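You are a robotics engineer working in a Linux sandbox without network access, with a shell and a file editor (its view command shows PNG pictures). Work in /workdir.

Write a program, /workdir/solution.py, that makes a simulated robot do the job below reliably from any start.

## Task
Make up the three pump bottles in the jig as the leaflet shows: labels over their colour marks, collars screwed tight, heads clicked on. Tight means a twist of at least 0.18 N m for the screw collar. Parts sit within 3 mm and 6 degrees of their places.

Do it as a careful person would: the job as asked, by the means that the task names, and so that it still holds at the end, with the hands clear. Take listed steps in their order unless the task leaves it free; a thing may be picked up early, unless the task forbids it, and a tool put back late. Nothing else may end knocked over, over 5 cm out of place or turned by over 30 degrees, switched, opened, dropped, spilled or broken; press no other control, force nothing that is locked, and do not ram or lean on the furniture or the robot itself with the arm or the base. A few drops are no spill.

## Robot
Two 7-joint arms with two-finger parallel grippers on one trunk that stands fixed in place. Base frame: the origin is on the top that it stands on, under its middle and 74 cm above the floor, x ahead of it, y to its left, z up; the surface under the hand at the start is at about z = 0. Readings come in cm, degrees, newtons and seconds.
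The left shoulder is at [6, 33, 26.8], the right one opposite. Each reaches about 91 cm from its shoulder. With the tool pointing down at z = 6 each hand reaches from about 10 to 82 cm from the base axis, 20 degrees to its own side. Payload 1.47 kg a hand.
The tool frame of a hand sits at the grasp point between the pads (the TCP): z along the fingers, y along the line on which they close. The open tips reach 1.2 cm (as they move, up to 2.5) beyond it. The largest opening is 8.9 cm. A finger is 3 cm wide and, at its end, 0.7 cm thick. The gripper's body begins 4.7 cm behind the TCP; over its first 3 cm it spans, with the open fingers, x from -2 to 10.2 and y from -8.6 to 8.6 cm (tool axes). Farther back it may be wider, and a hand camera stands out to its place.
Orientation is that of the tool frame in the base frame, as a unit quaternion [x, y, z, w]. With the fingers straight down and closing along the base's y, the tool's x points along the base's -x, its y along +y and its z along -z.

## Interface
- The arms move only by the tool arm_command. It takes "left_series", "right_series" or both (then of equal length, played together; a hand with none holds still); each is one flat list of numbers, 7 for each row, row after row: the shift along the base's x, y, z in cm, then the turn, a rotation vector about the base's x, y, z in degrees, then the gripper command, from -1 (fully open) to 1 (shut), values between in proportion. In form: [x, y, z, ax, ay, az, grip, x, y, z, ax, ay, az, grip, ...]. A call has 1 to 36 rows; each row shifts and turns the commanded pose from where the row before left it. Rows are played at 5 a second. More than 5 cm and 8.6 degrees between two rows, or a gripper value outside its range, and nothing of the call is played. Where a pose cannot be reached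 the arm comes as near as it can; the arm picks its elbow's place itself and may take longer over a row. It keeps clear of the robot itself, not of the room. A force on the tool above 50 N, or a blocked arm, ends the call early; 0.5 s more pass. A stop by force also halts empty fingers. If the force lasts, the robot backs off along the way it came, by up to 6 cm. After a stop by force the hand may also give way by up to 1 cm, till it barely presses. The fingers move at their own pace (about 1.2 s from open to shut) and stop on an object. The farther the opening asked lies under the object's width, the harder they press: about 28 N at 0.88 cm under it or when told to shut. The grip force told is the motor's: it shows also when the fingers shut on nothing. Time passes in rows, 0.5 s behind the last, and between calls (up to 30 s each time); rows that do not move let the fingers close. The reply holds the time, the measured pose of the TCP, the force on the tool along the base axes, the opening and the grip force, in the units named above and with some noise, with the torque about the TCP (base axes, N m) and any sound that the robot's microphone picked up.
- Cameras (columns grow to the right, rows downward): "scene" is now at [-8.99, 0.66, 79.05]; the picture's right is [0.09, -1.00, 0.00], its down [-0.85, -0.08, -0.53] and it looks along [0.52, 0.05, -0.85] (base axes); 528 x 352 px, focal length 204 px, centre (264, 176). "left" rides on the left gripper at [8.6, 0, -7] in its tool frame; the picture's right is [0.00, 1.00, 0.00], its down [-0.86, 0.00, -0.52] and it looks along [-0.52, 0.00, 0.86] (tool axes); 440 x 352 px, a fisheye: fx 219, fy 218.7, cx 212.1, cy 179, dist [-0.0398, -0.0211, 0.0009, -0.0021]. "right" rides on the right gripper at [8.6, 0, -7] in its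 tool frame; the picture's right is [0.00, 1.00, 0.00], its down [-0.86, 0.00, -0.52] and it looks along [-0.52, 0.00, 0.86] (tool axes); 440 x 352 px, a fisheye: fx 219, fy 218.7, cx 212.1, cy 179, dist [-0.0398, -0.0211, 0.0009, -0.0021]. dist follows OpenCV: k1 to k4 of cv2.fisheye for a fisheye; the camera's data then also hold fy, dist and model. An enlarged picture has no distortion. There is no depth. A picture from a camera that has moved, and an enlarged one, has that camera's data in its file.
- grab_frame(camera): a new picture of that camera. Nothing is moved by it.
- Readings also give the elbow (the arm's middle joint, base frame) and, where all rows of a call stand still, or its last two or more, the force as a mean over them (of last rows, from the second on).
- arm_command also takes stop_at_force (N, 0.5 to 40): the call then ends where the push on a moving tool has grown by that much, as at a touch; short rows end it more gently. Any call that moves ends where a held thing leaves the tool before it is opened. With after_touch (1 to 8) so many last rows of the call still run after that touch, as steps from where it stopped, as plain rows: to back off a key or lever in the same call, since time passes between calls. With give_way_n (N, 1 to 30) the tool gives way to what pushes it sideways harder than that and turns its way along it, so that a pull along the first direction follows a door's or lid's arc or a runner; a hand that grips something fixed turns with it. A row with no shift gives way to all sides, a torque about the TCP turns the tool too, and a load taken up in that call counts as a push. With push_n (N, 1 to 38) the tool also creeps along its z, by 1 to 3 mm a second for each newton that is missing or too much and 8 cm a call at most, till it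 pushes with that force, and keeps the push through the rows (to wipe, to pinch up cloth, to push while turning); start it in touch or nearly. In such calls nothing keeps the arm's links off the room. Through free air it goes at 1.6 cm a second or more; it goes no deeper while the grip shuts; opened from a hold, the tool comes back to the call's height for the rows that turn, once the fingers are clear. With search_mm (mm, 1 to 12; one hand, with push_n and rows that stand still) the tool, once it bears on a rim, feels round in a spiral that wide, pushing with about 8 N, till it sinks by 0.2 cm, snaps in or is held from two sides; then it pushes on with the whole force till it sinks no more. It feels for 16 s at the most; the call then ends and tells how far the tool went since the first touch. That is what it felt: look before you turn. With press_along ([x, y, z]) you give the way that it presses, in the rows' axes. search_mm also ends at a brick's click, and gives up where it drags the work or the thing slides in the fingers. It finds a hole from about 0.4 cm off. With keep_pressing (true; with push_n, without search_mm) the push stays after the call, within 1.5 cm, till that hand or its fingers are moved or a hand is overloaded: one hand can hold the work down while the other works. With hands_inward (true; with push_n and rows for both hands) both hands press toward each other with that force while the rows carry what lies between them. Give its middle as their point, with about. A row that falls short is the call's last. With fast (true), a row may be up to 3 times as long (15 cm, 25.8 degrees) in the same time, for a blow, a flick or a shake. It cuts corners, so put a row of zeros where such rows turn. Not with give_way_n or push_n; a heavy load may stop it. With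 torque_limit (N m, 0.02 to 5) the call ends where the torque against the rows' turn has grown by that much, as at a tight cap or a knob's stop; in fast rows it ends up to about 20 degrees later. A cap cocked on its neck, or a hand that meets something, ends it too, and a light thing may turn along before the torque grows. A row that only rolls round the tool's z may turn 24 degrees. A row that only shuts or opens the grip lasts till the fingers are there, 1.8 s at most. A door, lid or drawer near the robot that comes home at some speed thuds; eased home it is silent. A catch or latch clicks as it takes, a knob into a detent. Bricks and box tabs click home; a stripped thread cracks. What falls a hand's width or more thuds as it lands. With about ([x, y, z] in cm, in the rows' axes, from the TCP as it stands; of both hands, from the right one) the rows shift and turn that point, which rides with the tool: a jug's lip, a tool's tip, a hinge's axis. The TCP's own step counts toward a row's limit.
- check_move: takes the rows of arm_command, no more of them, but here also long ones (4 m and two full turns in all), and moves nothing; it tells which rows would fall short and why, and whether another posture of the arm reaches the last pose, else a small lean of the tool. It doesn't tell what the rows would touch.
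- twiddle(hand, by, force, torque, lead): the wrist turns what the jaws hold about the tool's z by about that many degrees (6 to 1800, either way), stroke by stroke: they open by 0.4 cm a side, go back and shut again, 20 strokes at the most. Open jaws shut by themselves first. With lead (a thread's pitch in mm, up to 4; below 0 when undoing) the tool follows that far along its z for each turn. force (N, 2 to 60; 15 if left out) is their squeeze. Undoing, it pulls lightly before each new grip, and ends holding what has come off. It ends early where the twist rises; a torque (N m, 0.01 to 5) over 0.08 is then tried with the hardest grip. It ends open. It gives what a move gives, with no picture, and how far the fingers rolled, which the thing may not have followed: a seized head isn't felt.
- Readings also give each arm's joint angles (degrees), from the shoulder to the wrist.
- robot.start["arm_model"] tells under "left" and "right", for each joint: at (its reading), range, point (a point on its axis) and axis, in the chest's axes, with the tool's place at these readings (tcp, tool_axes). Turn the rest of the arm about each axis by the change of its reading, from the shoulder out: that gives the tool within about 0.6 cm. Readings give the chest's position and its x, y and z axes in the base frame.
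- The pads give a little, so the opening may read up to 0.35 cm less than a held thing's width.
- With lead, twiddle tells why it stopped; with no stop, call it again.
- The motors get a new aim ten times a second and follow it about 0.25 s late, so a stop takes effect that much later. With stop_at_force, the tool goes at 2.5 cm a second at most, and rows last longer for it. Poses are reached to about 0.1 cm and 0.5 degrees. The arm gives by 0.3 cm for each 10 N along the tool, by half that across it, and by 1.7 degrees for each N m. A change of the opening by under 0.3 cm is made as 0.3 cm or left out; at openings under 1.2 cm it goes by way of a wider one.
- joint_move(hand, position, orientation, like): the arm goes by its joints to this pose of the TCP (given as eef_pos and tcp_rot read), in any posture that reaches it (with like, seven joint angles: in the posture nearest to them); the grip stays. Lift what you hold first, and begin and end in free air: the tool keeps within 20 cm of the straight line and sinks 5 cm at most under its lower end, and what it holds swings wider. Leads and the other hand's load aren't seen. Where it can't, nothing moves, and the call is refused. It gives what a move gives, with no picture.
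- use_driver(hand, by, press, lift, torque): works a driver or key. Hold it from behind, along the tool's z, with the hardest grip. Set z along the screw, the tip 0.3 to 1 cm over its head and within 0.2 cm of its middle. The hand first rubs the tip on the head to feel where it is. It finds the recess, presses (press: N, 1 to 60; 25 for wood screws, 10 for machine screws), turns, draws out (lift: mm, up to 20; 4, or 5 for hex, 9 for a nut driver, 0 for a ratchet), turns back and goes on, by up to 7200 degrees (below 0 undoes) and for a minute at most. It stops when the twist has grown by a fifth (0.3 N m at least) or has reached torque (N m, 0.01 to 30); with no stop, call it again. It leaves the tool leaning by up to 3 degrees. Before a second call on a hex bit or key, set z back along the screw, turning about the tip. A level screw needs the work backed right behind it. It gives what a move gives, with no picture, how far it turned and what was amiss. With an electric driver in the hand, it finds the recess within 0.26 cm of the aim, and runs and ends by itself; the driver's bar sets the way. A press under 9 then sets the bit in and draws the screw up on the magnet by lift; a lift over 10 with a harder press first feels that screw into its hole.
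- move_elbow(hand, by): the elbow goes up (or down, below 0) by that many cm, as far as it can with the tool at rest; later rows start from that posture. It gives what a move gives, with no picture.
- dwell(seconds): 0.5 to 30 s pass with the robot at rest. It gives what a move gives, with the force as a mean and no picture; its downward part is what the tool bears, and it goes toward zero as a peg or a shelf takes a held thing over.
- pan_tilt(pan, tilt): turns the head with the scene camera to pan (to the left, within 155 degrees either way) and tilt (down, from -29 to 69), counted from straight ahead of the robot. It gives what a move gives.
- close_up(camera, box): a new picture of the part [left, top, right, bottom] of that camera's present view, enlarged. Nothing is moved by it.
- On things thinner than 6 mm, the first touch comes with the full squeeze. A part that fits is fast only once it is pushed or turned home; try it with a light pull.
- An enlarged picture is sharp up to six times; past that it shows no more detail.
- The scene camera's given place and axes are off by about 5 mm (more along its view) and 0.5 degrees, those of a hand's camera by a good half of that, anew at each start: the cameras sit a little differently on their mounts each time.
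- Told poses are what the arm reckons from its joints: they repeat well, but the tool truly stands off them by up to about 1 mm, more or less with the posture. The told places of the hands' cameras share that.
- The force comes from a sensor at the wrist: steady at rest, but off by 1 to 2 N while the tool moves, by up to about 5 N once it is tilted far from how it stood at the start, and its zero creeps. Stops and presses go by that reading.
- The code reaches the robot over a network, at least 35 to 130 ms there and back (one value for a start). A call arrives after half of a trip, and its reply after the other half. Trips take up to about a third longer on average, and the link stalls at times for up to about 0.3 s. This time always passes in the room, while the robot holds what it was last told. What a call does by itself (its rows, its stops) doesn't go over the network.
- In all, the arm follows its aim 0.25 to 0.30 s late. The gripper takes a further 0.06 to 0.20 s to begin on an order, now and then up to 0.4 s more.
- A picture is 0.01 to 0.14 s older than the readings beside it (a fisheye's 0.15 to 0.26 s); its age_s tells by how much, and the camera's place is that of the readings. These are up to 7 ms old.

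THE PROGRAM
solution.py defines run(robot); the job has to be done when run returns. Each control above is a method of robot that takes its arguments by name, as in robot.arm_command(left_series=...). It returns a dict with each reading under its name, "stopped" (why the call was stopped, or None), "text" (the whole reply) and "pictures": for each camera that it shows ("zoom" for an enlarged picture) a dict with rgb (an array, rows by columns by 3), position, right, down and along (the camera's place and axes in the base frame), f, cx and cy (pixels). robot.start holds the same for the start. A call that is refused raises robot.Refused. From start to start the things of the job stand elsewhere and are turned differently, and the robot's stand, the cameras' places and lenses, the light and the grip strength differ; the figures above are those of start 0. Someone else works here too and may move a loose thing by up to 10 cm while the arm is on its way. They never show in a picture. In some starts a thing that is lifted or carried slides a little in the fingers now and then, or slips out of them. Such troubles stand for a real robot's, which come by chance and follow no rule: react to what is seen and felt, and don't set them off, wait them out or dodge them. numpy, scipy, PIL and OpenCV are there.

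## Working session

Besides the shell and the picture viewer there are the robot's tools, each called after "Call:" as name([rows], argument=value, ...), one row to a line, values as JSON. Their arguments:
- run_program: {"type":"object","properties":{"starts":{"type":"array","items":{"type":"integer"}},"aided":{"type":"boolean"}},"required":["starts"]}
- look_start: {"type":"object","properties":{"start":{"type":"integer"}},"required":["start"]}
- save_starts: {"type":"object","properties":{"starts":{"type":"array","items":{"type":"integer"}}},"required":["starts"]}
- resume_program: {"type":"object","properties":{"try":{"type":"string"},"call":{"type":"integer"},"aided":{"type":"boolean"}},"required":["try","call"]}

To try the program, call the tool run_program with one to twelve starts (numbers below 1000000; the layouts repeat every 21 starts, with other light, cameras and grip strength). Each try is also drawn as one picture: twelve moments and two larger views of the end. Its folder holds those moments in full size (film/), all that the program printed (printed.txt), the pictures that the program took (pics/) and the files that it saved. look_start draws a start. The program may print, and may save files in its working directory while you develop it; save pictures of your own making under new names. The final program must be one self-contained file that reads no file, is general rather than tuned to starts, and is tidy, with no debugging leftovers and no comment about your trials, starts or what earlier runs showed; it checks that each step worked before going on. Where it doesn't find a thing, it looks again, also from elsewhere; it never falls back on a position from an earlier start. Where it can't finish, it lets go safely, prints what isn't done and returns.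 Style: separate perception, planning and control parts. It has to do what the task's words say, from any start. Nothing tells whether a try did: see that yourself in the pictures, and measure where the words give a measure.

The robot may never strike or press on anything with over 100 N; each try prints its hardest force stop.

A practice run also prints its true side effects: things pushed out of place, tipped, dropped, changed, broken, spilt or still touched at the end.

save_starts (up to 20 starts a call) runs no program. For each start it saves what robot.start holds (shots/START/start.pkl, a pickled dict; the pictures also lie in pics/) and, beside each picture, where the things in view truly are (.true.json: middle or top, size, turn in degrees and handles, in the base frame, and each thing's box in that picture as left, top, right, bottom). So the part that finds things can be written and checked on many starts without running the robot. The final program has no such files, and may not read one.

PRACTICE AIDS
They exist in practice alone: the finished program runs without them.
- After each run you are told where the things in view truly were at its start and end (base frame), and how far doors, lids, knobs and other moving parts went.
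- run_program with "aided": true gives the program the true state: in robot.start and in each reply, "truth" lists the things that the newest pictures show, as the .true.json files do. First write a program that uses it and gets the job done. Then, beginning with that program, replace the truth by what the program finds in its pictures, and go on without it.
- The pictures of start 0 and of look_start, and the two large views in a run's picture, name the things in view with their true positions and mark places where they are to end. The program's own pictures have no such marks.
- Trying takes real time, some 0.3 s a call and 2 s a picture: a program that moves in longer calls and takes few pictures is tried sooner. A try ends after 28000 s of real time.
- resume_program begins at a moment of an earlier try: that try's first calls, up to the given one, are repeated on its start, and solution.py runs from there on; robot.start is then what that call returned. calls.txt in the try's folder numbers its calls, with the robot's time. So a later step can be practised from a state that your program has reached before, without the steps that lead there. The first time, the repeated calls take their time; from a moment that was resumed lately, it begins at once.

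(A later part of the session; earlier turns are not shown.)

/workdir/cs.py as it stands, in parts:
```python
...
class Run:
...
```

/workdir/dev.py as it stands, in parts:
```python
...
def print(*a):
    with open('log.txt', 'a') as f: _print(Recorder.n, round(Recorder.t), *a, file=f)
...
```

```bash
cd /workdir && cat src/p_eyes.py src/q_skills.py
```

```text
# ---------------------------------------------------------------------------------------------
# Looking: moves the cameras and keeps the world up to date.
# ---------------------------------------------------------------------------------------------

class Cameras:
    """Takes pictures."""

    def __init__(self, link, arms):
        self.link, self.arms = link, {arm.name: arm for arm in arms}
        self.cameras = {name: Camera(name) for name in ("scene", *self.arms)}
        self.pictures = dict(link.readings["pictures"])

    def _view(self, name, picture):
        spheres = [arm.kin.spheres(arm.joints[None], hand_spheres(arm.width))[0] for arm in self.arms.values()]
        if name in self.arms:
            told = self.arms[name].tool @ CAMERA_MOUNT
        else:
            told = pose(axes(picture["along"], picture["right"]), picture["position"])
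        return View(self.cameras[name], picture, told, np.vstack(spheres))

    def whole(self, name):
        self.link.settle()
        self.pictures[name] = self.link.call("grab_frame", camera=name)["pictures"][name]
        return self._view(name, self.pictures[name])

    def close(self, name, point, radius):
        """An enlarged picture of a ball of that radius round a point."""
        self.link.settle()
        frame = self._view(name, self.pictures[name])
        local = frame.local(point)
        half = np.clip(frame.focal[0] * radius / np.linalg.norm(local), frame.size[0] / 12, frame.size[1] / 2 - 1)
        middle = np.clip(frame.pixels(local), half, frame.size - half)
        reply = self.link.call("close_up", camera=name, box=[*map(float, middle - half), *map(float, middle + half)])
        return self._view(name, reply["pictures"]["zoom"])

    def find_world(self):
        """A first rough world from the head's camera, which looks about if it has to."""
        for aim in (None, (0, 55), (25, 55), (-25, 55), (0, 40)):
            if aim:
                self.link.call("pan_tilt", pan=aim[0], tilt=aim[1])
            view = self.whole("scene")
            bench, score = find_bench(view)
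            if score > 0.4:
                return World(bench, find_leaflet(view, bench))
        raise Stuck("the board with the jig is not to be seen")


def toward(azimuth):
    """Rates the sides from which a camera may look by their nearness to one side."""
    return lambda side: abs(wrap(side - azimuth)) / 30


def apart(azimuths):
    """Rates the sides from which a camera may look by how much they differ from some others."""
    return lambda side: sum(max(0, 110 - abs(wrap(side - azimuth))) / 25 for azimuth in azimuths)


class Eyes:
    """Finds and measures things with the hands' cameras."""

    GLIMPSED, FOUND, SURE = 0.22, 0.33, 0.5
    # Places on the bench to look at, each with the side to look from.
    SWEEPS = (((3, 32, 0), (-8, 34, -90), (0, 30, 180), (-8, 0, 0), (3, 0, 180), (3, -32, 0), (-8, -34, 90), (0, -30, 180)),
              ((20, 34, 90), (0, 50, 0), (-25, 45, 0), (-24, 16, 60), (-24, -16, -60), (-22, -48, 45), (20, -32, -90),
               (10, -10, -90), (10, 10, 90)))

    def __init__(self, cameras, mover):
        self.cameras, self.mover = cameras, mover
        self.planner, self.world, self.arms = mover.planner, mover.planner.world, mover.planner.arms
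        self.views = []

    def _go(self, target, distance, azimuth_cost, slants=(27, 42), beyond=None, arm=None):
        """Takes a hand's camera to a view of a point, if possible the nearer hand's; returns its arm."""
        arms = sorted(self.arms, key=lambda a: math.dist(a.kin.shoulder, target) - 10 * (a not in self.mover.resting))
        for farther, chosen in itertools.product((0, 3, 7, 12), [arm] if arm else arms):
            station = self.planner.viewpoint([chosen], target, distance + farther, azimuth_cost, slants, beyond)
            try:
                if station:
                    self.mover.go(station)
                    return chosen
            except Setback as setback:
                print(f"Trying another viewpoint: {setback}.")
        raise Setback("no camera can be brought to look")

    def calibrate(self, arm):
        """Finds the jig and the errors of a hand's camera together, from views all round the jig."""
        world, camera, views = self.world, self.cameras.cameras[arm.name], []
        target = apply(world.bench, JigTop.middle)
        for side in (180, 90, 0, -90, 135, 45, -45, -135):
            self._go(target, 32, toward(bearing(arm.kin.shoulder - target) + side), (22, 35), arm=arm)
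            views.append(self.cameras.close(arm.name, target, 15))
            self.views.append(self.cameras.whole(arm.name))
            if len(views) >= 4:
                fit = Fit(JigTop, centre_jig(views[-4], world.bench), views, None, (2, 2, 0.05, 0.05, 0.05, 3),
                          (1, 0.6, 0.3, 0.2, 0.15), cameras=[camera])
                if fit.score > self.SURE:
                    world.bench, world.doubt = fit.T, 0.0
                    return balance(camera, views, world.bench)
                camera.correction = np.eye(4)
        raise Setback(f"the {arm.name} camera does not make out the jig")

    def read_marks(self):
        world, views = self.world, []
        target = apply(world.bench, (JIG_SPAN[0][0] - 1, 0, JIG_TOP - 1))
        for azimuth in (150, 210, 180, 120, 240):
            arm = self._go(target, 26, toward(azimuth), (45, 55))
            views.append(self.cameras.close(arm.name, target, 13))
            world.marks = read_marks(world, views)
            if world.marks:
                return
        raise Setback("the colour marks cannot be read")

    def survey(self):
        """Looks for the parts whose places are not known, till all are found or all places are searched."""
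        world, ruled_out = self.world, []
        searches = [functools.partial(self._sweep, sweep) for sweep in self.SWEEPS]
        searches.insert(world.last_seen is None, functools.partial(self._look_round, apply(world.bench, (1, 0, 4))))
        if world.last_seen is not None and math.dist(world.last_seen[:2], world.bench[:2, 3]) > 12:
            searches.insert(0, functools.partial(self._look_round, world.grounded(world.last_seen) + 2 * UP))
        for search in itertools.takewhile(lambda _: world.missing(), searches):
            search(ruled_out)
        world.surveyed, world.last_seen, self.views = True, None, []

    def _sweep(self, sweep, ruled_out):
        """Looks for the missing parts in wide views of many places."""
        for x, y, side in sweep:
            arm = self._go(apply(self.world.bench, (x, y, 2)), 40, toward(side), (15, 27))
            self.views.append(self.cameras.whole(arm.name))
        for part in self.world.missing():
            self._take_best(candidates(self.world, part, self.views, ruled_out), ruled_out)

    def _look_round(self, place, ruled_out):
        """Looks for the missing parts from all sides of one place, where long ones may have lodged anyhow."""
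        world, close = self.world, []
        for side, slants in ((180, (15, 27)), (0, (15, 27)), (90, (5, 15)), (-70, (27, 42))):
            arm = self._go(place, 37, toward(side), slants)
            self.views.append(self.cameras.whole(arm.name))
            close.append(self.cameras.close(arm.name, place, 17))
        for part in world.missing():
            if not (part.kind.long and self._take_best(hunt(world, part, place, close), ruled_out)):
                self._take_best(candidates(world, part, self.views + close, ruled_out), ruled_out)

    def _take_best(self, found, ruled_out):
        """Adds the best of some scored parts to the world, after a closer look if in doubt; tells whether there was one."""
        for score, part in found:
            print("candidate", part.name, round(score, 2), part.middle, part.pocket, part.lodged)  # DEV
            if score < self.GLIMPSED:
                break
            if score > self.SURE and part.pocket is None or self.locate(part):
                self.world.parts.append(part)
                return True
            ruled_out.append(part)
        return False

    def _close_view(self, arm, part):
        return self.cameras.close(arm.name, part.middle, part.shape.size + 1.5)

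    def locate(self, part):
        """Measures a part from near by, and a standing bottle's label too; tells whether it is there."""
        world, views, side, found = self.world, [], None, False
        while len(views) < (5 if found else 3):
            cost = apart([bearing(view.eye - part.middle) for view in views]) if side is None else toward(side)
            arm = self._go(part.middle, 18 + 1.3 * part.shape.size, cost, (27, 42) if side is None else (42, 55), part)
            views.append(self._close_view(arm, part))
            if len(views) > 1:
                fit = measure(world, part, views[-3:])
                print("locate", part.name, fit and (round(fit.score, 2), np.array(list(fit.scores.values())), apply(fit.T, part.kind.middle), round(angle(fit.T[:3, 2], UP))))  # DEV
                found = bool(fit) and fit.score > self.FOUND and sum(s > self.GLIMPSED for s in fit.scores.values()) > 1
            if found:
                part.T = fit.T
                if part.kind is not BOTTLE or part.tilt > 20 or turn_to_label(world, part, views):
                    break
                side = bearing(part.T[:3, 0])
        return found

    def confirm(self, arm, part):
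        """Takes a last look at a part from the hand that is about to touch it."""
        spread = (0.3, 0.3, 0.05, 0.2, 0.2, 3)
        fit = refit(self.world, part, [self._close_view(arm, part)], spread)
        distance, degrees = gap(fit.T, part.T)
        print("confirm", part.name, round(fit.score, 2), fit.T[:3, 3] - part.T[:3, 3], round(degrees, 1), fit.T[:3, 3])  # DEV
        if fit.score < self.GLIMPSED or distance > 0.5:
            raise Setback(f"the {part.name} is not where it was", part.middle)
        part.T = fit.T

    def measure_hold(self, arm):
        """Finds how the part now sits in the hand."""
        part, T = arm.held, arm.held_pose
        view = self.cameras.close(arm.name, apply(T, part.kind.middle), part.kind.size + 1.5)
        if not arm.holding:
            raise Setback(f"the {part.name} has left the fingers")
        found = fit_in_hand(part, T, view, arm.tool, arm.hold.width)
        if found is not T: print("in hand", part.name, apply(found, part.kind.middle) - apply(T, part.kind.middle), gap(found, T)[1])  # DEV
        arm.hold = arm.hold.moved(inverse(found) @ arm.tool)

    def aim(self, arm, pocket):
        """The shift from where a held part's seat was thought to be to where its hand's camera sees it."""
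        world, kind = self.world, arm.held.kind
        before, support = world.seat(kind, pocket)[:3, 3], world.under(kind, pocket)
        things, spread = [Thing(kind.name, kind.pieces, arm.held_pose)], (0.3, 0.3, 0.02, 0.1, 0.1, 3)
        if support:
            fit = refit(world, support, [self._close_view(arm, support)], spread, hidden_by=things)
            print("aim", support.name, round(fit.score, 2), fit.T[:3, 3] - support.T[:3, 3], fit.T[:3, 3])  # DEV
            if fit.count < 20:
                return np.zeros(3)
            if fit.score < self.GLIMPSED:
                support.checked = False
                raise Setback(f"the {support.name} is not to be seen in its place")
            support.T = fit.T
            return world.seat(kind, pocket)[:3, 3] - before
        view = self.cameras.close(arm.name, before + kind.entry * UP, 9)
        fit = Fit(JigTop, world.bench, [view], None, spread, FINE, [view.cover(things + world.parts)])
        shift = apply(fit.T @ inverse(world.bench), before) - before
        print("aim jig", round(fit.score, 2), shift)  # DEV
        return shift * (1, 1, 0) * (fit.score > self.FOUND)

    def inspect(self, parts):
        """Measures mounted parts from two sides."""
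        world, views = self.world, {part: [] for part in parts}
        target = np.mean([part.middle for part in parts], axis=0)
        for azimuth in (135, 225):
            arm = self._go(target - 3 * world.bench[:3, 0], 24, toward(azimuth), (45, 55))
            for part in parts:
                views[part].append(self._close_view(arm, part))
        for part in parts:
            fit = measure(world, part, views[part])
            print("inspect", part.name, part.pocket, round(fit.score, 2), fit.T[:3, 3] - world.seat(part.kind, part.pocket)[:3, 3], round(angle(fit.T[:3, 2], UP), 1), round(wrap(bearing(fit.T[:3, 0]) - 180), 1))  # DEV
            if fit.score > self.FOUND:
                part.T = fit.T
                if part.kind is BOTTLE:
                    turn_to_label(world, part, views[part])
            elif not self.locate(part):
                world.parts.remove(part)
                raise Setback(f"the {part.name} is not in its place", part.middle)


# ---------------------------------------------------------------------------------------------
# Skills: the single steps of the job.
# ---------------------------------------------------------------------------------------------

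def spiral(step, rings):
    """Level offsets round a point, the nearest first."""
    return [np.zeros(3)] + [ring * step * level(60 * k / ring) for ring in range(1, rings + 1) for k in range(6 * ring)]


class Skills:
    SQUEEZE = 0.95
    TIGHT, STILL_TIGHT, LEAD = 0.3, 0.25, 3.0
    HARDEST_PRESS, GIVE = 38.0, 0.06
    FAR_OFF = 5.0
    POCKET_PLAY, LONGEST_TURN = 2.0, 110.0

    def __init__(self, eyes, handling):
        self.eyes, self.handling = eyes, handling
        self.mover, self.world = eyes.mover, eyes.world

    def pick(self, part, station, hold):
        """Grasps a part and lifts it above the other parts."""
        arm, (high, ready, *_) = station.arm, station.poses
        self.mover.go(station)
        arm.set_opening(hold.opening)
        try:
            self._approach(arm, ready, part)
            self.eyes.confirm(arm, part)
            _, ready, grasp, lifted = self.handling.pick_course(part, hold)
            arm.place(ready)
            self.handling.failed_grasps.append(grasp)
            short = self._approach(arm, grasp, part)
            self._grip(arm, hold.width, part)
            self.handling.failed_grasps.pop()
        except Setback:
            arm.set_opening(hold.opening)
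            arm.move(ready)
            arm.move(high)
            raise
        self.world.parts.remove(part)
        arm.held, arm.hold = part, hold.moved(drawn_back(hold.tool, short))
        arm.move(lifted)

    @staticmethod
    def _approach(arm, goal, part):
        """Moves the fingers gently toward a part; returns by how much a touch has kept them short of `goal`."""
        touched = arm.touch(goal, 5, step=0.5)
        short = max((goal[:3, 3] - arm.tool[:3, 3]) @ goal[:3, 2], 0.0) * touched
        if short > -BRUSHING:
            raise Setback(f"the hand met something on its way to the {part.name}", part.middle)
        return short

    def _grip(self, arm, width, part):
        arm.set_opening(width - self.SQUEEZE)
        print("grip", part.name, width, arm.width)  # DEV
        if abs(arm.width - width) > min(0.35, width / 2):
            raise Setback(f"the fingers have not got the {part.name} as they should", part.middle)

    def put(self, arm, goals):
        """Takes the held part to one of the goals and lets it go there."""
        part = arm.held
        self.eyes.measure_hold(arm)
        found = self.handling.put_station(arm, part, arm.hold, goals)
        if not found:
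            raise Setback(f"the {part.name} cannot be put down as it is held")
        station, goal = found
        self.mover.go(station)
        self.eyes.measure_hold(arm)
        if goal.pocket is not None:
            goal = goal.moved(self.eyes.aim(arm, goal.pocket))
        above, release, clear, away = self.handling.put_course(part, arm.hold, goal)
        if gap(release, station.poses[1])[1] > 8:
            raise Setback(f"the {part.name} has turned in the fingers")
        clicks = arm.link.clicks
        try:
            if goal.pocket is None:
                self._set_down(arm, above, release, goal)
            else:
                self._fit_on(arm, above, release, goal)
        except Setback:
            arm.move(shifted(arm.tool, (above[2, 3] - arm.tool[2, 3]) * UP))
            raise
        offset = arm.tool[:3, 3] - release[:3, 3]
        arm.set_opening(arm.hold.width + RELEASE)
        arm.held = None
        part = Part(part.kind, goal.rest, part.colour, goal.propped, goal.pocket)
        part.fast = part.kind is HEAD and arm.link.clicks > clicks
        self.world.parts.append(part)
        arm.move(shifted(clear, offset), step=0.8)
        arm.move(shifted(away, offset))

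    @staticmethod
    def _set_down(arm, above, release, goal):
        arm.move(above)
        arm.move(shifted(release, 2 * UP))
        arm.touch(shifted(release, -0.5 * UP * (goal.fall == 0)), 4, step=0.25)
        print("set down", arm.tool[2, 3] - release[2, 3])  # DEV
        if arm.tool[2, 3] - release[2, 3] > 1.0:
            raise Setback(f"something is under the {arm.held.name}")

    def _fit_on(self, arm, above, release, goal):
        """Lowers the held part onto its seat; where it meets a rim, tries again a little to the side."""
        kind = arm.held.kind
        arm.move(above)
        height = max(kind.entry - goal.fall, 0)
        foot = apply(inverse(arm.hold.tool), kind.bottom * UP)
        for offset in spiral(0.15, 2):
            arm.place(shifted(release, offset + (height + 0.6) * UP), foot)
            height = self._sink(arm, shifted(release, offset), goal.fall)
            if height < kind.caught:
                return
            if height > self.FAR_OFF:
                break
            arm.move(shifted(arm.tool, 0.6 * UP))
        raise Setback(f"the {arm.held.name} does not go into its place")

    def _sink(self, arm, release, fall):
        """Pushes the held part down, the harder as long as it yields; returns how far above `release` it ends."""
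        kind, height = arm.held.kind, math.inf
        for force in kind.pushes:
            arm.touch(shifted(release, -(0.3 + self.GIVE * force) * UP * (fall == 0)), force, step=0.3)
            before, height = height, arm.tool[2, 3] - release[2, 3]
            print("fit", arm.held.name, (arm.tool - release)[:2, 3], force, round(height, 2), arm.force)  # DEV
            if not kind.caught / 2 < height < min(max(before - 0.03, 1.5 * kind.caught), self.FAR_OFF):
                break
        return height

    @contextlib.contextmanager
    def _over(self, part, depth, opening, yaws=range(0, 360, 15), rolls=()):
        """Brings a hand straight over a mounted part, and lifts it away afterwards.

        Yields the arm and the tool pose in which the finger tips are `depth` below the part's top.
        """
        height = part.T[2, 3] + part.kind.top - depth + finger_reach(opening)
        station = self.handling.overhead_station(part, height, yaws, rolls, opening)
        if not station:
            raise Setback(f"no hand can get over the {part.name}")
        arm, work = station.arm, station.poses[1].copy()
        self.mover.go(station)
        arm.set_opening(opening)
        self.eyes.confirm(arm, part)
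        work[:2, 3] = part.T[:2, 3]
        try:
            arm.place(shifted(work, (depth + 1) * UP))
            yield arm, work
        finally:
            if abs(arm.opening - opening) > 0.3:
                arm.set_opening(opening)
            arm.move(shifted(arm.tool, 7 * UP))

    def screw(self, collar):
        """Turns a collar down till the twist tells that it is tight."""
        with self._over(collar, 1.35, COLLAR.width + 1.5, rolls=(125, 0, -125, 0)) as (arm, work):
            self._approach(arm, work, collar)
            self._grip(arm, COLLAR.width, collar)
            arm.touch(shifted(work, -1.0 * UP), 4, step=0.2)
            print("collar touch", arm.tool[2, 3] - work[2, 3])  # DEV
            if not any(arm.twiddle(720, self.TIGHT, self.LEAD) for _ in range(3)):
                raise Setback("the collar does not get tight")

    def retighten(self, collar, head):
        """Turns a collar on as far as the spout above it lets the fingers; tells whether it is tight."""
        spout, stroke = bearing(head.T[:3, 0]), 36
        yaws = (spout + stroke / 2, spout + stroke / 2 + 180)
        with self._over(collar, 1.0, COLLAR.width + 1.5, yaws, [-stroke]) as (arm, work):
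            self._approach(arm, work, collar)
            self._grip(arm, COLLAR.width, collar)
            reply = arm.play([(0, 0, 0, 0, 0, -1)] * stroke, torque_limit=self.STILL_TIGHT)
            print("retighten", round(gap(arm.tool, work)[1], 1), reply["stopped"], reply[arm.name + "_wrist_torque"])  # DEV
            arm.roll(self.POCKET_PLAY)
            return "torque" in (reply["stopped"] or "")

    def press(self, head):
        """Pushes a head home with the tips of the shut fingers, which roll to and fro so that it does not jam."""
        rolling = [(0, 0, 0, 0, 0, roll) for roll in (5, 5, -5, -5, -5, -5, 5, 5)]
        with self._over(head, 0, 0, rolls=(10, -10, 0)) as (arm, work):
            if not arm.touch(shifted(work, -1.0 * UP), 3, step=0.2):
                raise Setback("the head is not on its stem", head.middle)
            print("head touch", arm.tool[2, 3] - work[2, 3])  # DEV
            unloaded, clicks, depth = arm.force[2], arm.link.clicks, 0.0
            for _ in range(12):
                push = arm.force[2] - unloaded
                step = np.clip(self.GIVE * (self.HARDEST_PRESS - push), 0, 0.35)
                drift = np.clip(work[:2, 3] - arm.tool[:2, 3], -0.1, 0.1)
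                arm.play([(*drift, -step, 0, 0, 0), *rolling * int(push > 10), np.zeros(6), np.zeros(6)])
                depth += step
                print("  press", arm.tool[:3, 3] - work[:3, 3], arm.force)  # DEV
                if arm.link.clicks > clicks:
                    break
            rise = arm.tool[2, 3] - finger_reach(0) - HEAD.top - self.world.seat(HEAD, head.pocket)[2, 3]
            arm.play([(0, 0, (depth + 0.5) / 6, 0, 0, 0)] * 6)
            print("pressed", round(rise, 2), arm.link.clicks - clicks)  # DEV
            if arm.link.clicks == clicks and rise > 0.15:
                raise Setback("the head does not click home")

    def turn_spout(self, head):
        """Turns a head that is home toward the front, and leaves its bottle in the middle of its play."""
        spout = bearing(head.T[:3, 0])
        front = bearing(self.world.seat(HEAD, head.pocket)[:3, 0])
        planned = np.clip(wrap(front - spout), -self.LONGEST_TURN, self.LONGEST_TURN)
        with self._over(head, 1.15, HEAD.width + 1.4, (spout, spout + 180), [planned]) as (arm, work):
            self._approach(arm, work, head)
            self._grip(arm, HEAD.width, head)
            degrees = planned + wrap(spout - bearing(head.T[:3, 0]))
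            play = math.copysign(self.POCKET_PLAY, degrees)
            arm.roll(degrees + play)
            arm.roll(-play)
            head.T = pose(turn(UP, degrees) @ head.T[:3, :3], head.T[:3, 3])
```

```bash
cd /workdir && cat src/r_job.py dev.py drop.py
```

```text
# ---------------------------------------------------------------------------------------------
# The job: the leaflet's steps in their order.
# ---------------------------------------------------------------------------------------------

class Job:
    MOST_STEPS, MOST_REPEATS, MOST_SETBACKS, TRIES_AS_PLANNED = 200, 6, 50, 2
    SEATED, UPRIGHT, FACING = 0.25, 6.0, 3.0

    def __init__(self, robot):
        self.link = Link(robot)
        self.arms = [Arm(self.link, name) for name in ("left", "right")]
        cameras = Cameras(self.link, self.arms)
        self.world = cameras.find_world()
        planner = Planner(self.world, self.arms)
        self.mover, self.handling = Mover(planner), Handling(planner)
        self.eyes = Eyes(cameras, self.mover)
        self.skills = Skills(self.eyes, self.handling)
        self.setbacks = collections.Counter()
        self.errand, self.tries = [], 0
        self.jolted = set(range(len(POCKET_PLACES)))

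    def do(self):
        for arm in self.arms:
            self.attempt(self.eyes.calibrate, arm)
        self.attempt(self.eyes.read_marks)
        if not any(self.attempt(self.advance) for _ in range(self.MOST_STEPS)):
            raise Stuck("the work does not come to an end")

    def attempt(self, step, *arguments):
        """Repeats a step till it goes through, unless there are too many setbacks."""
        while True:
            try:
                return step(*arguments)
            except Setback as setback:
                self.take_stock(setback)
                occasion = str(setback), sum(part.pocket is not None for part in self.world.parts)
                self.setbacks[occasion] += 1
                if self.setbacks[occasion] > self.MOST_REPEATS or self.setbacks.total() > self.MOST_SETBACKS:
                    raise Stuck(str(setback)) from None

    def take_stock(self, setback):
        """Notes what a setback has made uncertain."""
        print(f"Setback: {setback}.")
        self.link.call("dwell", seconds=1.0)
        if setback.near is not None:
            self.world.unsettle(setback.near)
        for arm in self.arms:
            if arm.held and not arm.holding:
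                self.world.unsettle(apply(arm.held_pose, arm.held.kind.middle))
                arm.held = None

    def advance(self):
        """Takes the next step of the job; tells whether none was left."""
        holder = next((arm for arm in self.arms if arm.held), None)
        if holder:
            self.skills.put(holder, self.destinations(holder))
        elif not self.world.surveyed:
            self.eyes.survey()
        else:
            return not (any(self.work_on(kind) for kind in STACK) or self.try_collars())
        return False

    def destinations(self, arm):
        """Where the held part is to go: as planned; failing that, back to where it was; failing that, anywhere."""
        self.tries += 1
        if self.tries <= self.TRIES_AS_PLANNED:
            return self.errand
        back = [Goal(arm.held.T, 0, 2, propped=arm.held.propped)] * (self.tries == self.TRIES_AS_PLANNED + 1)
        return back + self.handling.refuges(arm.held, arm.held_pose[:3, :3])

    def work_on(self, kind):
        """Takes the next step with the parts of one kind; tells whether there was one."""
        world = self.world
        mounted = [part for part in world.parts if part.kind is kind and part.pocket is not None]
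        perched = next((part for part in mounted if kind.perch and not part.fast), None)
        unchecked = [part for part in mounted if not part.checked and not world.covered(part)]
        if perched:
            self.fasten(perched)
        elif world.loose(kind):
            self.fetch(world.loose(kind))
        elif world.vacant(kind):
            world.surveyed = False
            raise Setback(f"one {kind.name} is not to be found")
        elif unchecked:
            self.check(unchecked)
        else:
            return False
        return True

    def fetch(self, parts):
        """Picks up one of the parts; first those that block a pocket or lie awkwardly."""
        for part in sorted(parts, key=lambda p: (not (p.kind is BOTTLE and p.propped), p.tilt < 35, -p.middle[1])):
            if not self.eyes.locate(part):
                raise Setback(f"the {part.name} is no longer where it was", part.middle)
            plan = self.handling.plan(part, [k for k in self.world.vacant(part.kind) if self.world.suits(part, k)])
            if plan:
                station, hold, goals = plan
                print("plan", part.name, part.T[:3, 3], round(part.tilt), station.arm.name, "cost %.1f w %.1f pitch %.0f" % (station.cost, hold.width, angle(hold.tool[:3, 2], -UP)), "mount" if goals[0].pocket is not None else "stage")  # DEV
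                self.errand, self.tries = goals, 0
                return self.skills.pick(part, station, hold)
        raise Setback(f"no {parts[0].kind.name} can be grasped")

    def fasten(self, part):
        """Screws a collar tight or presses a head home; where that fails, looks how the part sits."""
        self.jolted.add(part.pocket)
        try:
            (self.skills.screw if part.kind is COLLAR else self.skills.press)(part)
        except Setback:
            self.check([part])
            raise
        part.T[2, 3] = self.world.seat(part.kind, part.pocket)[2, 3]
        part.fast, part.checked = True, False

    def check(self, parts):
        """Looks whether mounted parts sit as they should, and has those that do not done again."""
        self.eyes.inspect(parts)
        for part in parts:
            kind, seat = part.kind, self.world.seat(part.kind, part.pocket)
            rise, askew = part.T[2, 3] - seat[2, 3], abs(wrap(bearing(part.T[:3, 0]) - bearing(seat[:3, 0])))
            if rise > self.SEATED or part.tilt > self.UPRIGHT or kind is BOTTLE and askew > 45:
                print(f"The {part.name} does not sit right.")
                part.fast = False
                if not kind.perch or rise > kind.perch + kind.caught + self.SEATED or part.tilt > 2 * self.UPRIGHT:
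                    part.pocket = None
            elif kind is HEAD and part.fast and askew > self.FACING:
                if askew > 15:
                    self.jolted.add(part.pocket)
                self.skills.turn_spout(part)
            else:
                part.checked = True
                self.world.line_up(part)

    def try_collars(self):
        """Makes sure of the collars, which work on a head can shake loose; tells whether there was one to try."""
        pockets = sorted(self.jolted)
        for pocket in pockets:
            head = self.world.mounted(HEAD, pocket)
            head.checked = False
            if self.skills.retighten(self.world.mounted(COLLAR, pocket), head):
                self.jolted.remove(pocket)
        return bool(pockets)

    def withdraw(self):
        """Lays down what is still held and takes the hands away."""
        for arm in sorted(self.arms * 3, key=lambda arm: not arm.held):
            try:
                if arm.holding:
                    self.tries = max(self.tries, self.TRIES_AS_PLANNED)
                    self.skills.put(arm, self.destinations(arm))
                if arm not in self.mover.resting:
                    self.mover.park(arm)
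            except Setback as setback:
                self.take_stock(setback)

    def undone(self):
        """The names of the parts that are not known to be mounted as they should."""
        names = []
        for pocket, side in enumerate(("left", "middle", "right")):
            for kind in STACK:
                part = self.world.mounted(kind, pocket)
                if not part or kind.perch and not part.fast or not (part.checked or self.world.covered(part)):
                    names.append(f"the {side} {kind.name}")
        return names


def run(robot):
    try:
        job = Job(robot)
    except (Setback, Stuck) as reason:
        print(f"Nothing is done: {reason}.")
        return
    try:
        job.do()
    except Stuck as reason:
        print(f"Giving up: {reason}.")
    job.withdraw()
    print(f"Not done: {', '.join(job.undone())}." if job.undone() else "All three bottles are made up.")


import pickle as _pickle, time as _time, traceback as _tb
np.set_printoptions(precision=2, suppress=True, linewidth=170)
def _pack(r):
    r = dict(r)
    if r.get('pictures'):
        r['pictures'] = {k: dict(p, rgb=cv2.imencode('.png', np.ascontiguousarray(p['rgb']))[1].tobytes()) for k, p in r['pictures'].items()}
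    return r
class Recorder:
    n = 0; t = 0
    def __init__(s, robot):
        s.robot = robot; s.start = robot.start; s.Refused = robot.Refused
        s.write(('start', {}, _pack(robot.start)))
    def write(s, e):
        with open('log.pkl', 'ab') as f: _pickle.dump(e, f)
    def note(s, *a): s.write(('note', a, None))
    def __getattr__(s, name):
        def f(**kw):
            Recorder.n += 1
            try: r = getattr(s.robot, name)(**kw)
            except s.Refused as e:
                s.write((name, kw, str(e))); print('   REFUSED', name, e); raise
            Recorder.t = r.get('time', Recorder.t)
            if r.get('heard') or r.get('stopped') and 'as was asked' not in r['stopped']: print('   ##', name, r.get('stopped'), r.get('heard'))
            if name == 'twiddle': print('   twiddle', [k for k in r['text'].split('\n') if k.startswith(('fingers', 'strokes'))], r[kw['hand'] + '_eef_pos'])
            s.write((name, kw, _pack(r))); return r
        return f
_print = print
def print(*a):
    with open('log.txt', 'a') as f: _print(Recorder.n, round(Recorder.t), *a, file=f)
def _freeze(x):
    if isinstance(x, View): return ('@view', x.call, x.camera.correction.copy(), x.camera.white)
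    if isinstance(x, Part): return ('@part', x.kind.name, x.colour, x.T.copy(), x.pocket, x.fast, id(x), x.propped, x.lodged)
    if isinstance(x, Thing): return ('@thing', x.name, x.T.copy())
    if isinstance(x, World): return ('@world', x.bench, x.leaflet, x.marks, _freeze(x.parts))
    if isinstance(x, (list, tuple)): return [_freeze(v) for v in x]
    if isinstance(x, dict): return {k: _freeze(v) for k, v in x.items()}
    return x.copy() if isinstance(x, np.ndarray) else x
_depth = [0]
def _spy(name):
    f = globals()[name]
    def g(*a, **k):
        if not _depth[0]:
            with open('cases.pkl', 'ab') as o: _pickle.dump((name, Recorder.n, _freeze(a), _freeze(k)), o)
        _depth[0] += 1
        try: return f(*a, **k)
        finally: _depth[0] -= 1
    globals()[name] = g
for _n in ('fit_in_hand', 'refit', 'measure', 'candidates', 'turn_to_label', 'hunt'): _spy(_n)
_init = View.__init__
def _init2(s, *a): _init(s, *a); s.call = Recorder.n
View.__init__ = _init2
_run = run
def run(robot):
    t0 = _time.time()
    try: _run(Recorder(robot))
    except Exception: print(_tb.format_exc()); _print('CRASH')
    print('end real %.0f cpu %.0f' % (_time.time() - t0, _time.process_time()))

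_drop = dict(rng=None, last=None, n=0)
_travel = Arm.travel
def _travel2(s, route):
    if _drop['rng'] is None: _drop['rng'] = np.random.default_rng(int(abs(s.link.robot.start['left_eef_pos'][0] * 1e4 + s.link.robot.start['right_eef_pos'][1] * 100)))
    rng = _drop['rng']
    if s.held is not None and s.held is not _drop['last']:
        _drop['last'] = s.held
        if rng.random() < {'bottle': .25, 'insert': .4, 'collar': .3, 'head': .3}[s.held.kind.name] and _drop['n'] < 6:
            _drop['n'] += 1
            u = max(0, rng.uniform(-.3, .95)) * len(route); k = int(u); qs = [s.joints, *route]
            if u > 0.05: _travel(s, [*route[:k], qs[k] + (u - k) * (qs[k + 1] - qs[k])])
            o = s.opening; s.set_opening(s.hold.width + 1.2); s.set_opening(o)
            print('DROP', s.held.name, s.held_pose[:3, 3])
            raise Setback('test drop %d' % _drop['n'])
    return _travel(s, route)
Arm.travel = _travel2
```

```bash
cd /workdir && cp -r src src_026b && cat cs.py t32.py t35.py | head -120; grep -nE "DROP|Setback|Giving|Not done|All three|does not sit|REFUSED|other posture|Traceback" runs/025_start76/log.txt; echo; grep -nE "DROP|Setback|Giving|Not done|All three|does not sit|REFUSED|other posture|Traceback" runs/025_start81/log.txt
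```

```text
# recorded perception cases
from lib import *
KIND={k.name:k for k in STACK}
class Run:
    def __init__(s,run):
        s.run=run; s.log=[e for e in readlog(run) if e[0]!='note']; s.st=unpack(s.log[0][2]); s.link=Link(Stub(s.st)); s.arms=[Arm(s.link,h) for h in('left','right')]; s.cams=Cameras(s.link,s.arms); s.cache={}
        s.raw=[]
        with open(f'/workdir/runs/{run}/cases.pkl','rb') as f:
            while True:
                try: s.raw.append(pickle.load(f))
                except EOFError: break
    def at(s,n):
        k=n
        while not isinstance(s.log[k][2],dict) or 'time' not in s.log[k][2]: k-=1
        s.link.readings.update(s.log[k][2])
    def view(s,n):
        if n not in s.cache:
            if len(s.cache)>60: s.cache.clear()
            s.at(n); name,kw,r=s.log[n]; p=list(unpack(r)['pictures'].values())[0]; v=s.cams._view(kw['camera'],p); v.call=n; v.truth=r.get('truth'); v.zoom=name=='close_up'
            if kw['camera']!='scene': a=s.cams.arms[kw['camera']]; v.tool=a.tool; v.width=a.width
            s.cache[n]=v
        return s.cache[n]
    def thaw(s,x,m):
        if isinstance(x,tuple):
            if x[0]=='@view': v=s.view(x[1]); v.camera.correction,v.camera.white=x[2],x[3]; return v
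            if x[0]=='@part':
                if x[6] not in m: p=m[x[6]]=Part(KIND[x[1]],x[3].copy(),x[2]); p.pocket,p.fast=x[4],x[5]; p.propped=x[7] if len(x)>7 else (p.pocket is not None or p.kind is INSERT and p.tilt<20); p.lodged=len(x)>8 and x[8]
                return m[x[6]]
            if x[0]=='@thing': return Thing(x[1],KIND[x[1]].pieces,x[2])
            if x[0]=='@world': w=World(x[1],x[2]); w.marks=x[3]; w.parts=s.thaw(x[4],m); w.doubt=0; w.surveyed=True; return w
        if isinstance(x,list): return [s.thaw(v,m) for v in x]
        if isinstance(x,dict): return {k:s.thaw(v,m) for k,v in x.items()}
        return x
    def cases(s,name,lo=0,hi=1e9):
        for n,c,a,k in s.raw:
            if n==name and lo<=c<=hi: m={}; yield c,s.thaw(a,m),s.thaw(k,m)
def truth_near(v,name,X):
    key={'bottle':'refill','head':'pump head'}.get(name,name); c=[t for t in v.truth or [] if key in t['name']]
    return min(c,key=lambda t:math.dist(t['centre'],X)) if c else None
def centre_of(kind,T): return apply(T,kind.middle+((1.05,0,0) if kind is HEAD else 0))
def draw(v,fit=None,gain=1.4,mask=None,text=None):
    im=np.clip(bgr(v)*gain,0,255).astype(np.uint8)
    if mask is not None: im[cv2.morphologyEx(mask,cv2.MORPH_GRADIENT,np.ones((2,2),np.uint8))>0]=(255,255,0)
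    for e in fit.edges if fit else []:
        if e.view is v:
            for p,t,s in zip(v.project(apply(fit.T,e.points)),e.targets,e.strength):
                cv2.circle(im,tuple(np.rint(t).astype(int)),1,(0,int(255*s),int(255*(1-s))),-1); cv2.circle(im,tuple(np.rint(p).astype(int)),1,(255,0,255),-1)
    if text: cv2.putText(im,text,(4,16),0,.5,(0,255,255),1)
    return im
def state(run,call):
    """planner state at a call of a run"""
    R=Run(run); w=None; held=None
    for n,c,a,k in R.raw:
        if c<=call and n in('refit','measure','candidates'): w=(c,a)
        if c<=call and n=='fit_in_hand': held=(c,a)
    a=R.thaw(w[1],{}); world=a[0]; h=R.thaw(held[1],{}) if held else None
    R.at(call); pl=Planner(world,R.arms)
    if h and call-held[0]<12:
        part,T,v,tool,wd=h; arm=R.cams.arms[v.camera.name]
        if abs(arm.width-wd)<.4:
            arm.held,arm.hold=part,Hold(inverse(T)@tool,wd,wd+1.8,0)
            world.parts=[p for p in world.parts if not(p.name==part.name and np.allclose(p.T,part.T))]
    return R,world,pl,Handling(pl)
from cs import *
R=Run(sys.argv[1]); ims=[]
for n in map(int,sys.argv[2:]):
    v=R.view(n); ims.append(draw(v,text=str(n)))
mont(ims,'v/a.png',min(3,len(ims)))
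from cs import *
from t11 import desc
R,W,pl,H=state(sys.argv[1],int(sys.argv[2]))
for p in W.parts: print(p.name,p.pocket,p.middle,round(p.tilt))
for p in W.parts:
    if p.kind is COLLAR and p.pocket is not None: W.line_up(p)
part=[p for p in W.loose(KIND[sys.argv[3]])][0]
pockets=W.vacant(part.kind); print(pockets)
for ch in H.choices(part,pockets):
    goals,steep,left,_=ch
    t0=time.process_time(); hs=H.holds(part,ch) if goals else []
    f=H.pick_station(part,ch)
    print(len(goals),steep,left,'holds',len(hs),f and desc(part,f[0],f[1],H.put_station(f[0].arm,part,f[1],goals)),'%.1fs'%(time.process_time()-t0))
18:112 158 DROP pink bottle [47.26 37.31 16.22]
19:112 158 Setback: test drop 1.
113:564 912 DROP collar [ 47.54 -11.1   18.92]
114:564 912 Setback: test drop 2.
119:599 970 Setback: the hand met something on its way to the collar.
123:626 1008 Setback: the collar is no longer where it was.
138:734 1172 Setback: the hand met something on its way to the collar.
143:768 1222 Setback: the hand met something on its way to the collar.
148:806 1286 Setback: the hand met something on its way to the collar.
153:847 1351 Setback: the hand met something on its way to the collar.
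159:897 1423 Setback: the hand met something on its way to the collar.
164:938 1490 Setback: the hand met something on its way to the collar.
165:939 1491 Giving up: the hand met something on its way to the collar.
166:942 1497 Not done: the left collar, the left head, the middle collar, the middle head, the right collar, the right head.

81:405 538 DROP collar [50.82 15.42 13.77]
82:405 538 Setback: test drop 1.
121:601 950 DROP collar [41.69  9.37 19.47]
122:601 950 Setback: test drop 2.
127:637 998 Setback: the collar is no longer where it was.
133:702 1105 Setback: the collar is not where it was.
138:745 1164 Setback: the collar is no longer where it was.
144:816 1280 Setback: the collar is not where it was.
149:859 1341 Setback: the collar is no longer where it was.
155:929 1456 Setback: the collar is not where it was.
161:980 1543 Setback: the collar is not where it was.
166:1023 1602 Setback: the collar is no longer where it was.
172:1093 1714 Setback: the collar is not where it was.
178:1143 1797 Setback: the collar is not where it was.
183:1185 1858 Setback: the collar is no longer where it was.
189:1260 1973 Setback: the hand met something on its way to the collar.
194:1303 2033 Setback: the collar is no longer where it was.
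200:1368 2140 Setback: the collar is not where it was.
201:1369 2142 Giving up: the collar is not where it was.
202:1371 2145 Not done: the left insert, the left collar, the left head, the middle collar, the middle head, the right collar, the right head.
```

```bash
cd /workdir && sed -n 108,150p runs/025_start76/log.txt; sed -n 118,135p runs/025_start81/log.txt; sed -n 185,200p runs/025_start81/log.txt; python3 - <<'E'
from cs import *
R=Run('025_start76')
for n in range(585,602):
    name,kw,r=R.log[n]
    if isinstance(r,dict) and 'time' in r: print(n,name,{k:(np.round(v[:7],2).tolist(),len(v)//7) if k.endswith('series') else v for k,v in kw.items() if k not in('like','orientation','position')},r['right_eef_pos'],r['right_force'],r['stopped'])
E
```

```text
548 889 locate collar (0.67, array([0.87, 0.47]), array([ 49.12, -17.74,   1.79]), 0)
548 889 plan collar [ 49.12 -17.74   0.89] 0 right cost 1.5 w 3.1 pitch 0 mount
553 898 confirm collar 0.55 [-0.06 -0.    0.  ] 0.3 [ 49.05 -17.74   0.9 ]
558 905 grip collar 3.12 3.11
563 911    ## arm_command None thud
564 912 DROP collar [ 47.54 -11.1   18.92]
564 912 Setback: test drop 2.
577 931 candidate collar 0.39 [ 45.03 -14.01   1.79] None
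584 942 locate collar (0.54, array([0.53, 0.56]), array([ 45.31, -13.89,   1.84]), 180)
592 952 locate collar (0.58, array([0.59, 0.56]), array([ 45.31, -13.88,   1.77]), 180)
592 952 plan collar [ 45.31 -13.88   2.67] 180 right cost 13.8 w 3.1 pitch 180 stage
599 970 Setback: the hand met something on its way to the collar.
611 985 candidate collar 0.86 [ 13.1  -12.62   1.59] None
619 998 locate collar (0.01, array([0.01, 0.01]), array([ 13.67, -12.29,   1.8 ]), 180)
626 1008 locate collar (0.01, array([0.01, 0.02, 0.02]), array([ 13.44, -11.81,   1.8 ]), 180)
626 1008 Setback: the collar is no longer where it was.
641 1032 candidate collar 0.33 [43.9  25.17 11.2 ] None
650 1047 locate collar (0.05, array([0.05]), array([43.28, 25.08,  1.8 ]), 180)
656 1056 locate collar (0.09, array([0.12, 0.02]), array([44.67, 27.26,  1.8 ]), 180)
656 1056 candidate collar 0.29 [43.95 19.26 11.2 ] None
663 1064 locate collar (0.06, array([0.06]), array([45.36, 19.29,  1.8 ]), 180)
667 1070 locate collar (0.03, array([0.01, 0.05]), array([43.1, 19.5,  1.8]), 180)
667 1070 candidate collar 0.26 [44.47 12.84 11.2 ] None
674 1078 locate collar (0.06, array([0.  , 0.09]), array([44.67, 12.22, 11.89]), 90)
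678 1085 locate collar (0.05, array([0.01, 0.01, 0.11]), array([45.45, 12.62, 11.89]), 90)
678 1085 candidate collar 0.0 [38.98  3.11 13.39] 0
711 1134 candidate collar 0.46 [ 45.01 -13.85   1.79] None
718 1144 locate collar (0.58, array([0.58, 0.58]), array([ 45.34, -13.88,   1.8 ]), 180)
726 1153 locate collar (0.6, array([0.56, 0.64]), array([ 45.34, -13.88,   1.86]), 180)
726 1153 plan collar [ 45.34 -13.88   2.76] 180 right cost 14.3 w 3.1 pitch 180 stage
734 1172 Setback: the hand met something on its way to the collar.
746 1187 candidate collar 0.4 [ 45.02 -14.05   1.79] None
753 1196 locate collar (0.55, array([0.54, 0.55]), array([ 45.32, -13.87,   1.78]), 180)
761 1206 locate collar (0.63, array([0.7 , 0.56]), array([ 45.32, -13.86,   1.81]), 180)
761 1206 plan collar [ 45.32 -13.86   2.71] 180 right cost 14.2 w 3.1 pitch 180 stage
768 1222 Setback: the hand met something on its way to the collar.
780 1239 candidate collar 0.42 [ 45.05 -14.     1.8 ] None
787 1250 locate collar (0.58, array([0.57, 0.58]), array([ 45.33, -13.89,   1.8 ]), 180)
795 1260 locate collar (0.62, array([0.69, 0.56]), array([ 45.33, -13.87,   1.82]), 180)
795 1260 plan collar [ 45.33 -13.87   2.72] 180 left cost 14.6 w 3.1 pitch 180 stage
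806 1286 Setback: the hand met something on its way to the collar.
821 1306 candidate collar 0.42 [ 45.08 -13.98   1.8 ] None
828 1315 locate collar (0.55, array([0.55, 0.56]), array([ 45.34, -13.88,   1.78]), 180)
587 932 confirm collar 0.73 [ 0.12  0.03 -0.01] 0.1 [ 35.07 -30.88   0.92]
594 940 grip collar 3.12 3.17
600 949    ## arm_command None thud
601 950 DROP collar [41.69  9.37 19.47]
601 950 Setback: test drop 2.
615 969 candidate collar 0.56 [ 30.89 -39.65   1.59] None
625 983 inspect insert 0 0.72 [0.01 0.05 0.05] 0.3 144.7
634 995 locate collar (0.31, array([0.38, 0.24]), array([ 31.18, -39.79,   0.87]), 98)
637 998 locate collar (0.3, array([0.37, 0.38, 0.15]), array([ 31.58, -39.79,   1.59]), 90)
637 998 Setback: the collar is no longer where it was.
647 1010 candidate collar 0.0 [39.06 13.15 13.4 ] 0
681 1059 candidate collar 0.56 [40.87  9.02  6.19] None
691 1074 locate collar (0.71, array([0.71, 0.71]), array([40.91,  9.08,  6.16]), 0)
691 1074 plan collar [40.91  9.08  5.26] 0 right cost 8.0 w 3.1 pitch 0 stage
699 1102 confirm collar 0.0 [0. 0. 0.] 0.0 [40.91  9.08  5.26]
702 1105 Setback: the collar is not where it was.
721 1131 candidate collar 0.85 [ 30.14 -39.67   1.59] None
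733 1148 inspect insert 0 0.79 [ 0.01  0.08 -0.02] 0.3 143.3
1235 1925 candidate collar 0.6 [40.91  9.12  6.19] None
1245 1939 locate collar (0.71, array([0.72, 0.7 ]), array([40.99,  9.18,  6.15]), 0)
1245 1939 plan collar [40.99  9.18  5.25] 0 right cost 10.2 w 3.1 pitch 0 stage
1253 1965 confirm collar 0.59 [ 0.07 -0.11  0.  ] 0.4 [41.06  9.07  5.25]
1260 1973 Setback: the hand met something on its way to the collar.
1279 2000 candidate collar 0.81 [ 30.06 -39.48   1.59] None
1291 2017 inspect insert 0 0.71 [ 0.09  0.17 -0.  ] 0.1 121.1
1300 2030 locate collar (0.24, array([0.34, 0.14]), array([ 30.02, -39.81,   1.59]), 90)
1303 2033 locate collar (0.22, array([0.32, 0.15, 0.18]), array([ 30.02, -39.82,   1.59]), 90)
1303 2033 Setback: the collar is no longer where it was.
1313 2046 candidate collar 0.18 [ 71.82 -22.26   1.8 ] None
1347 2095 candidate collar 0.58 [40.93  9.13  6.2 ] None
1357 2112 locate collar (0.71, array([0.7 , 0.72]), array([41.02,  9.18,  6.14]), 0)
1357 2112 plan collar [41.02  9.18  5.24] 0 right cost 9.2 w 3.1 pitch 0 stage
1365 2137 confirm collar 0.07 [-0.04  0.   -0.  ] 0.0 [40.98  9.18  5.24]
1368 2140 Setback: the collar is not where it was.
585 joint_move {'hand': 'right'} [45.74, -14.3, 20.13] [0.0, 0.1, -0.1] None
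586 joint_move {'hand': 'right'} [45.67, -14.1, 13.23] [0.0, 0.1, -0.2] None
587 dwell {'seconds': 0.5} [45.68, -14.1, 13.28] [0.2, 0.0, 0.0] None
589 joint_move {'hand': 'right'} [47.06, -12.95, 13.08] [0.1, -0.1, -0.1] None
590 joint_move {'hand': 'right'} [48.13, -11.96, 12.82] [0.3, -0.1, -0.2] None
591 dwell {'seconds': 0.5} [48.13, -11.98, 12.82] [-0.1, -0.1, 0.0] None
593 joint_move {'hand': 'right'} [46.11, -13.23, 15.43] [0.2, 0.1, -0.1] None
594 arm_command {'right_series': ([0.0, 0.0, 0.0, 0.0, 0.0, 0.0, 0.16], 1)} [46.11, -13.22, 15.43] [0.1, 0.1, -0.1] None
595 arm_command {'right_series': ([-0.0, 0.0, -0.48, 0.0, -0.0, -0.0, 0.16], 19), 'stop_at_force': 5} [46.13, -13.17, 7.72] [0.5, 0.2, 0.8] stopped in row 18 (right hand): the force on the tool changed by as much as was asked; the commanded pose now lies on the row's line, as far along as the tool got
596 dwell {'seconds': 0.5} [46.1, -13.2, 7.72] [0.3, 0.3, 0.8] None
597 arm_command {'right_series': ([0.0, 0.0, 0.0, 0.0, 0.0, 0.0, 0.16], 1)} [46.1, -13.2, 7.72] [0.1, 0.1, 0.6] None
598 arm_command {'right_series': ([-0.01, 0.03, -1.38, 0.02, -0.01, -0.01, 0.16], 1)} [45.89, -12.91, 7.5] [-13.0, -0.8, 25.2] None
599 arm_command {'right_series': ([0.03, -0.04, 1.33, -0.07, -0.17, -0.06, 0.16], 6)} [46.32, -13.46, 14.31] [0.1, 0.1, -0.2] None
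600 dwell {'seconds': 1.0} [46.31, -13.45, 14.29] [0.2, -0.2, -0.3] None
601 joint_move {'hand': 'right'} [45.63, -15.58, 24.83] [0.1, 0.2, -0.4] None
```

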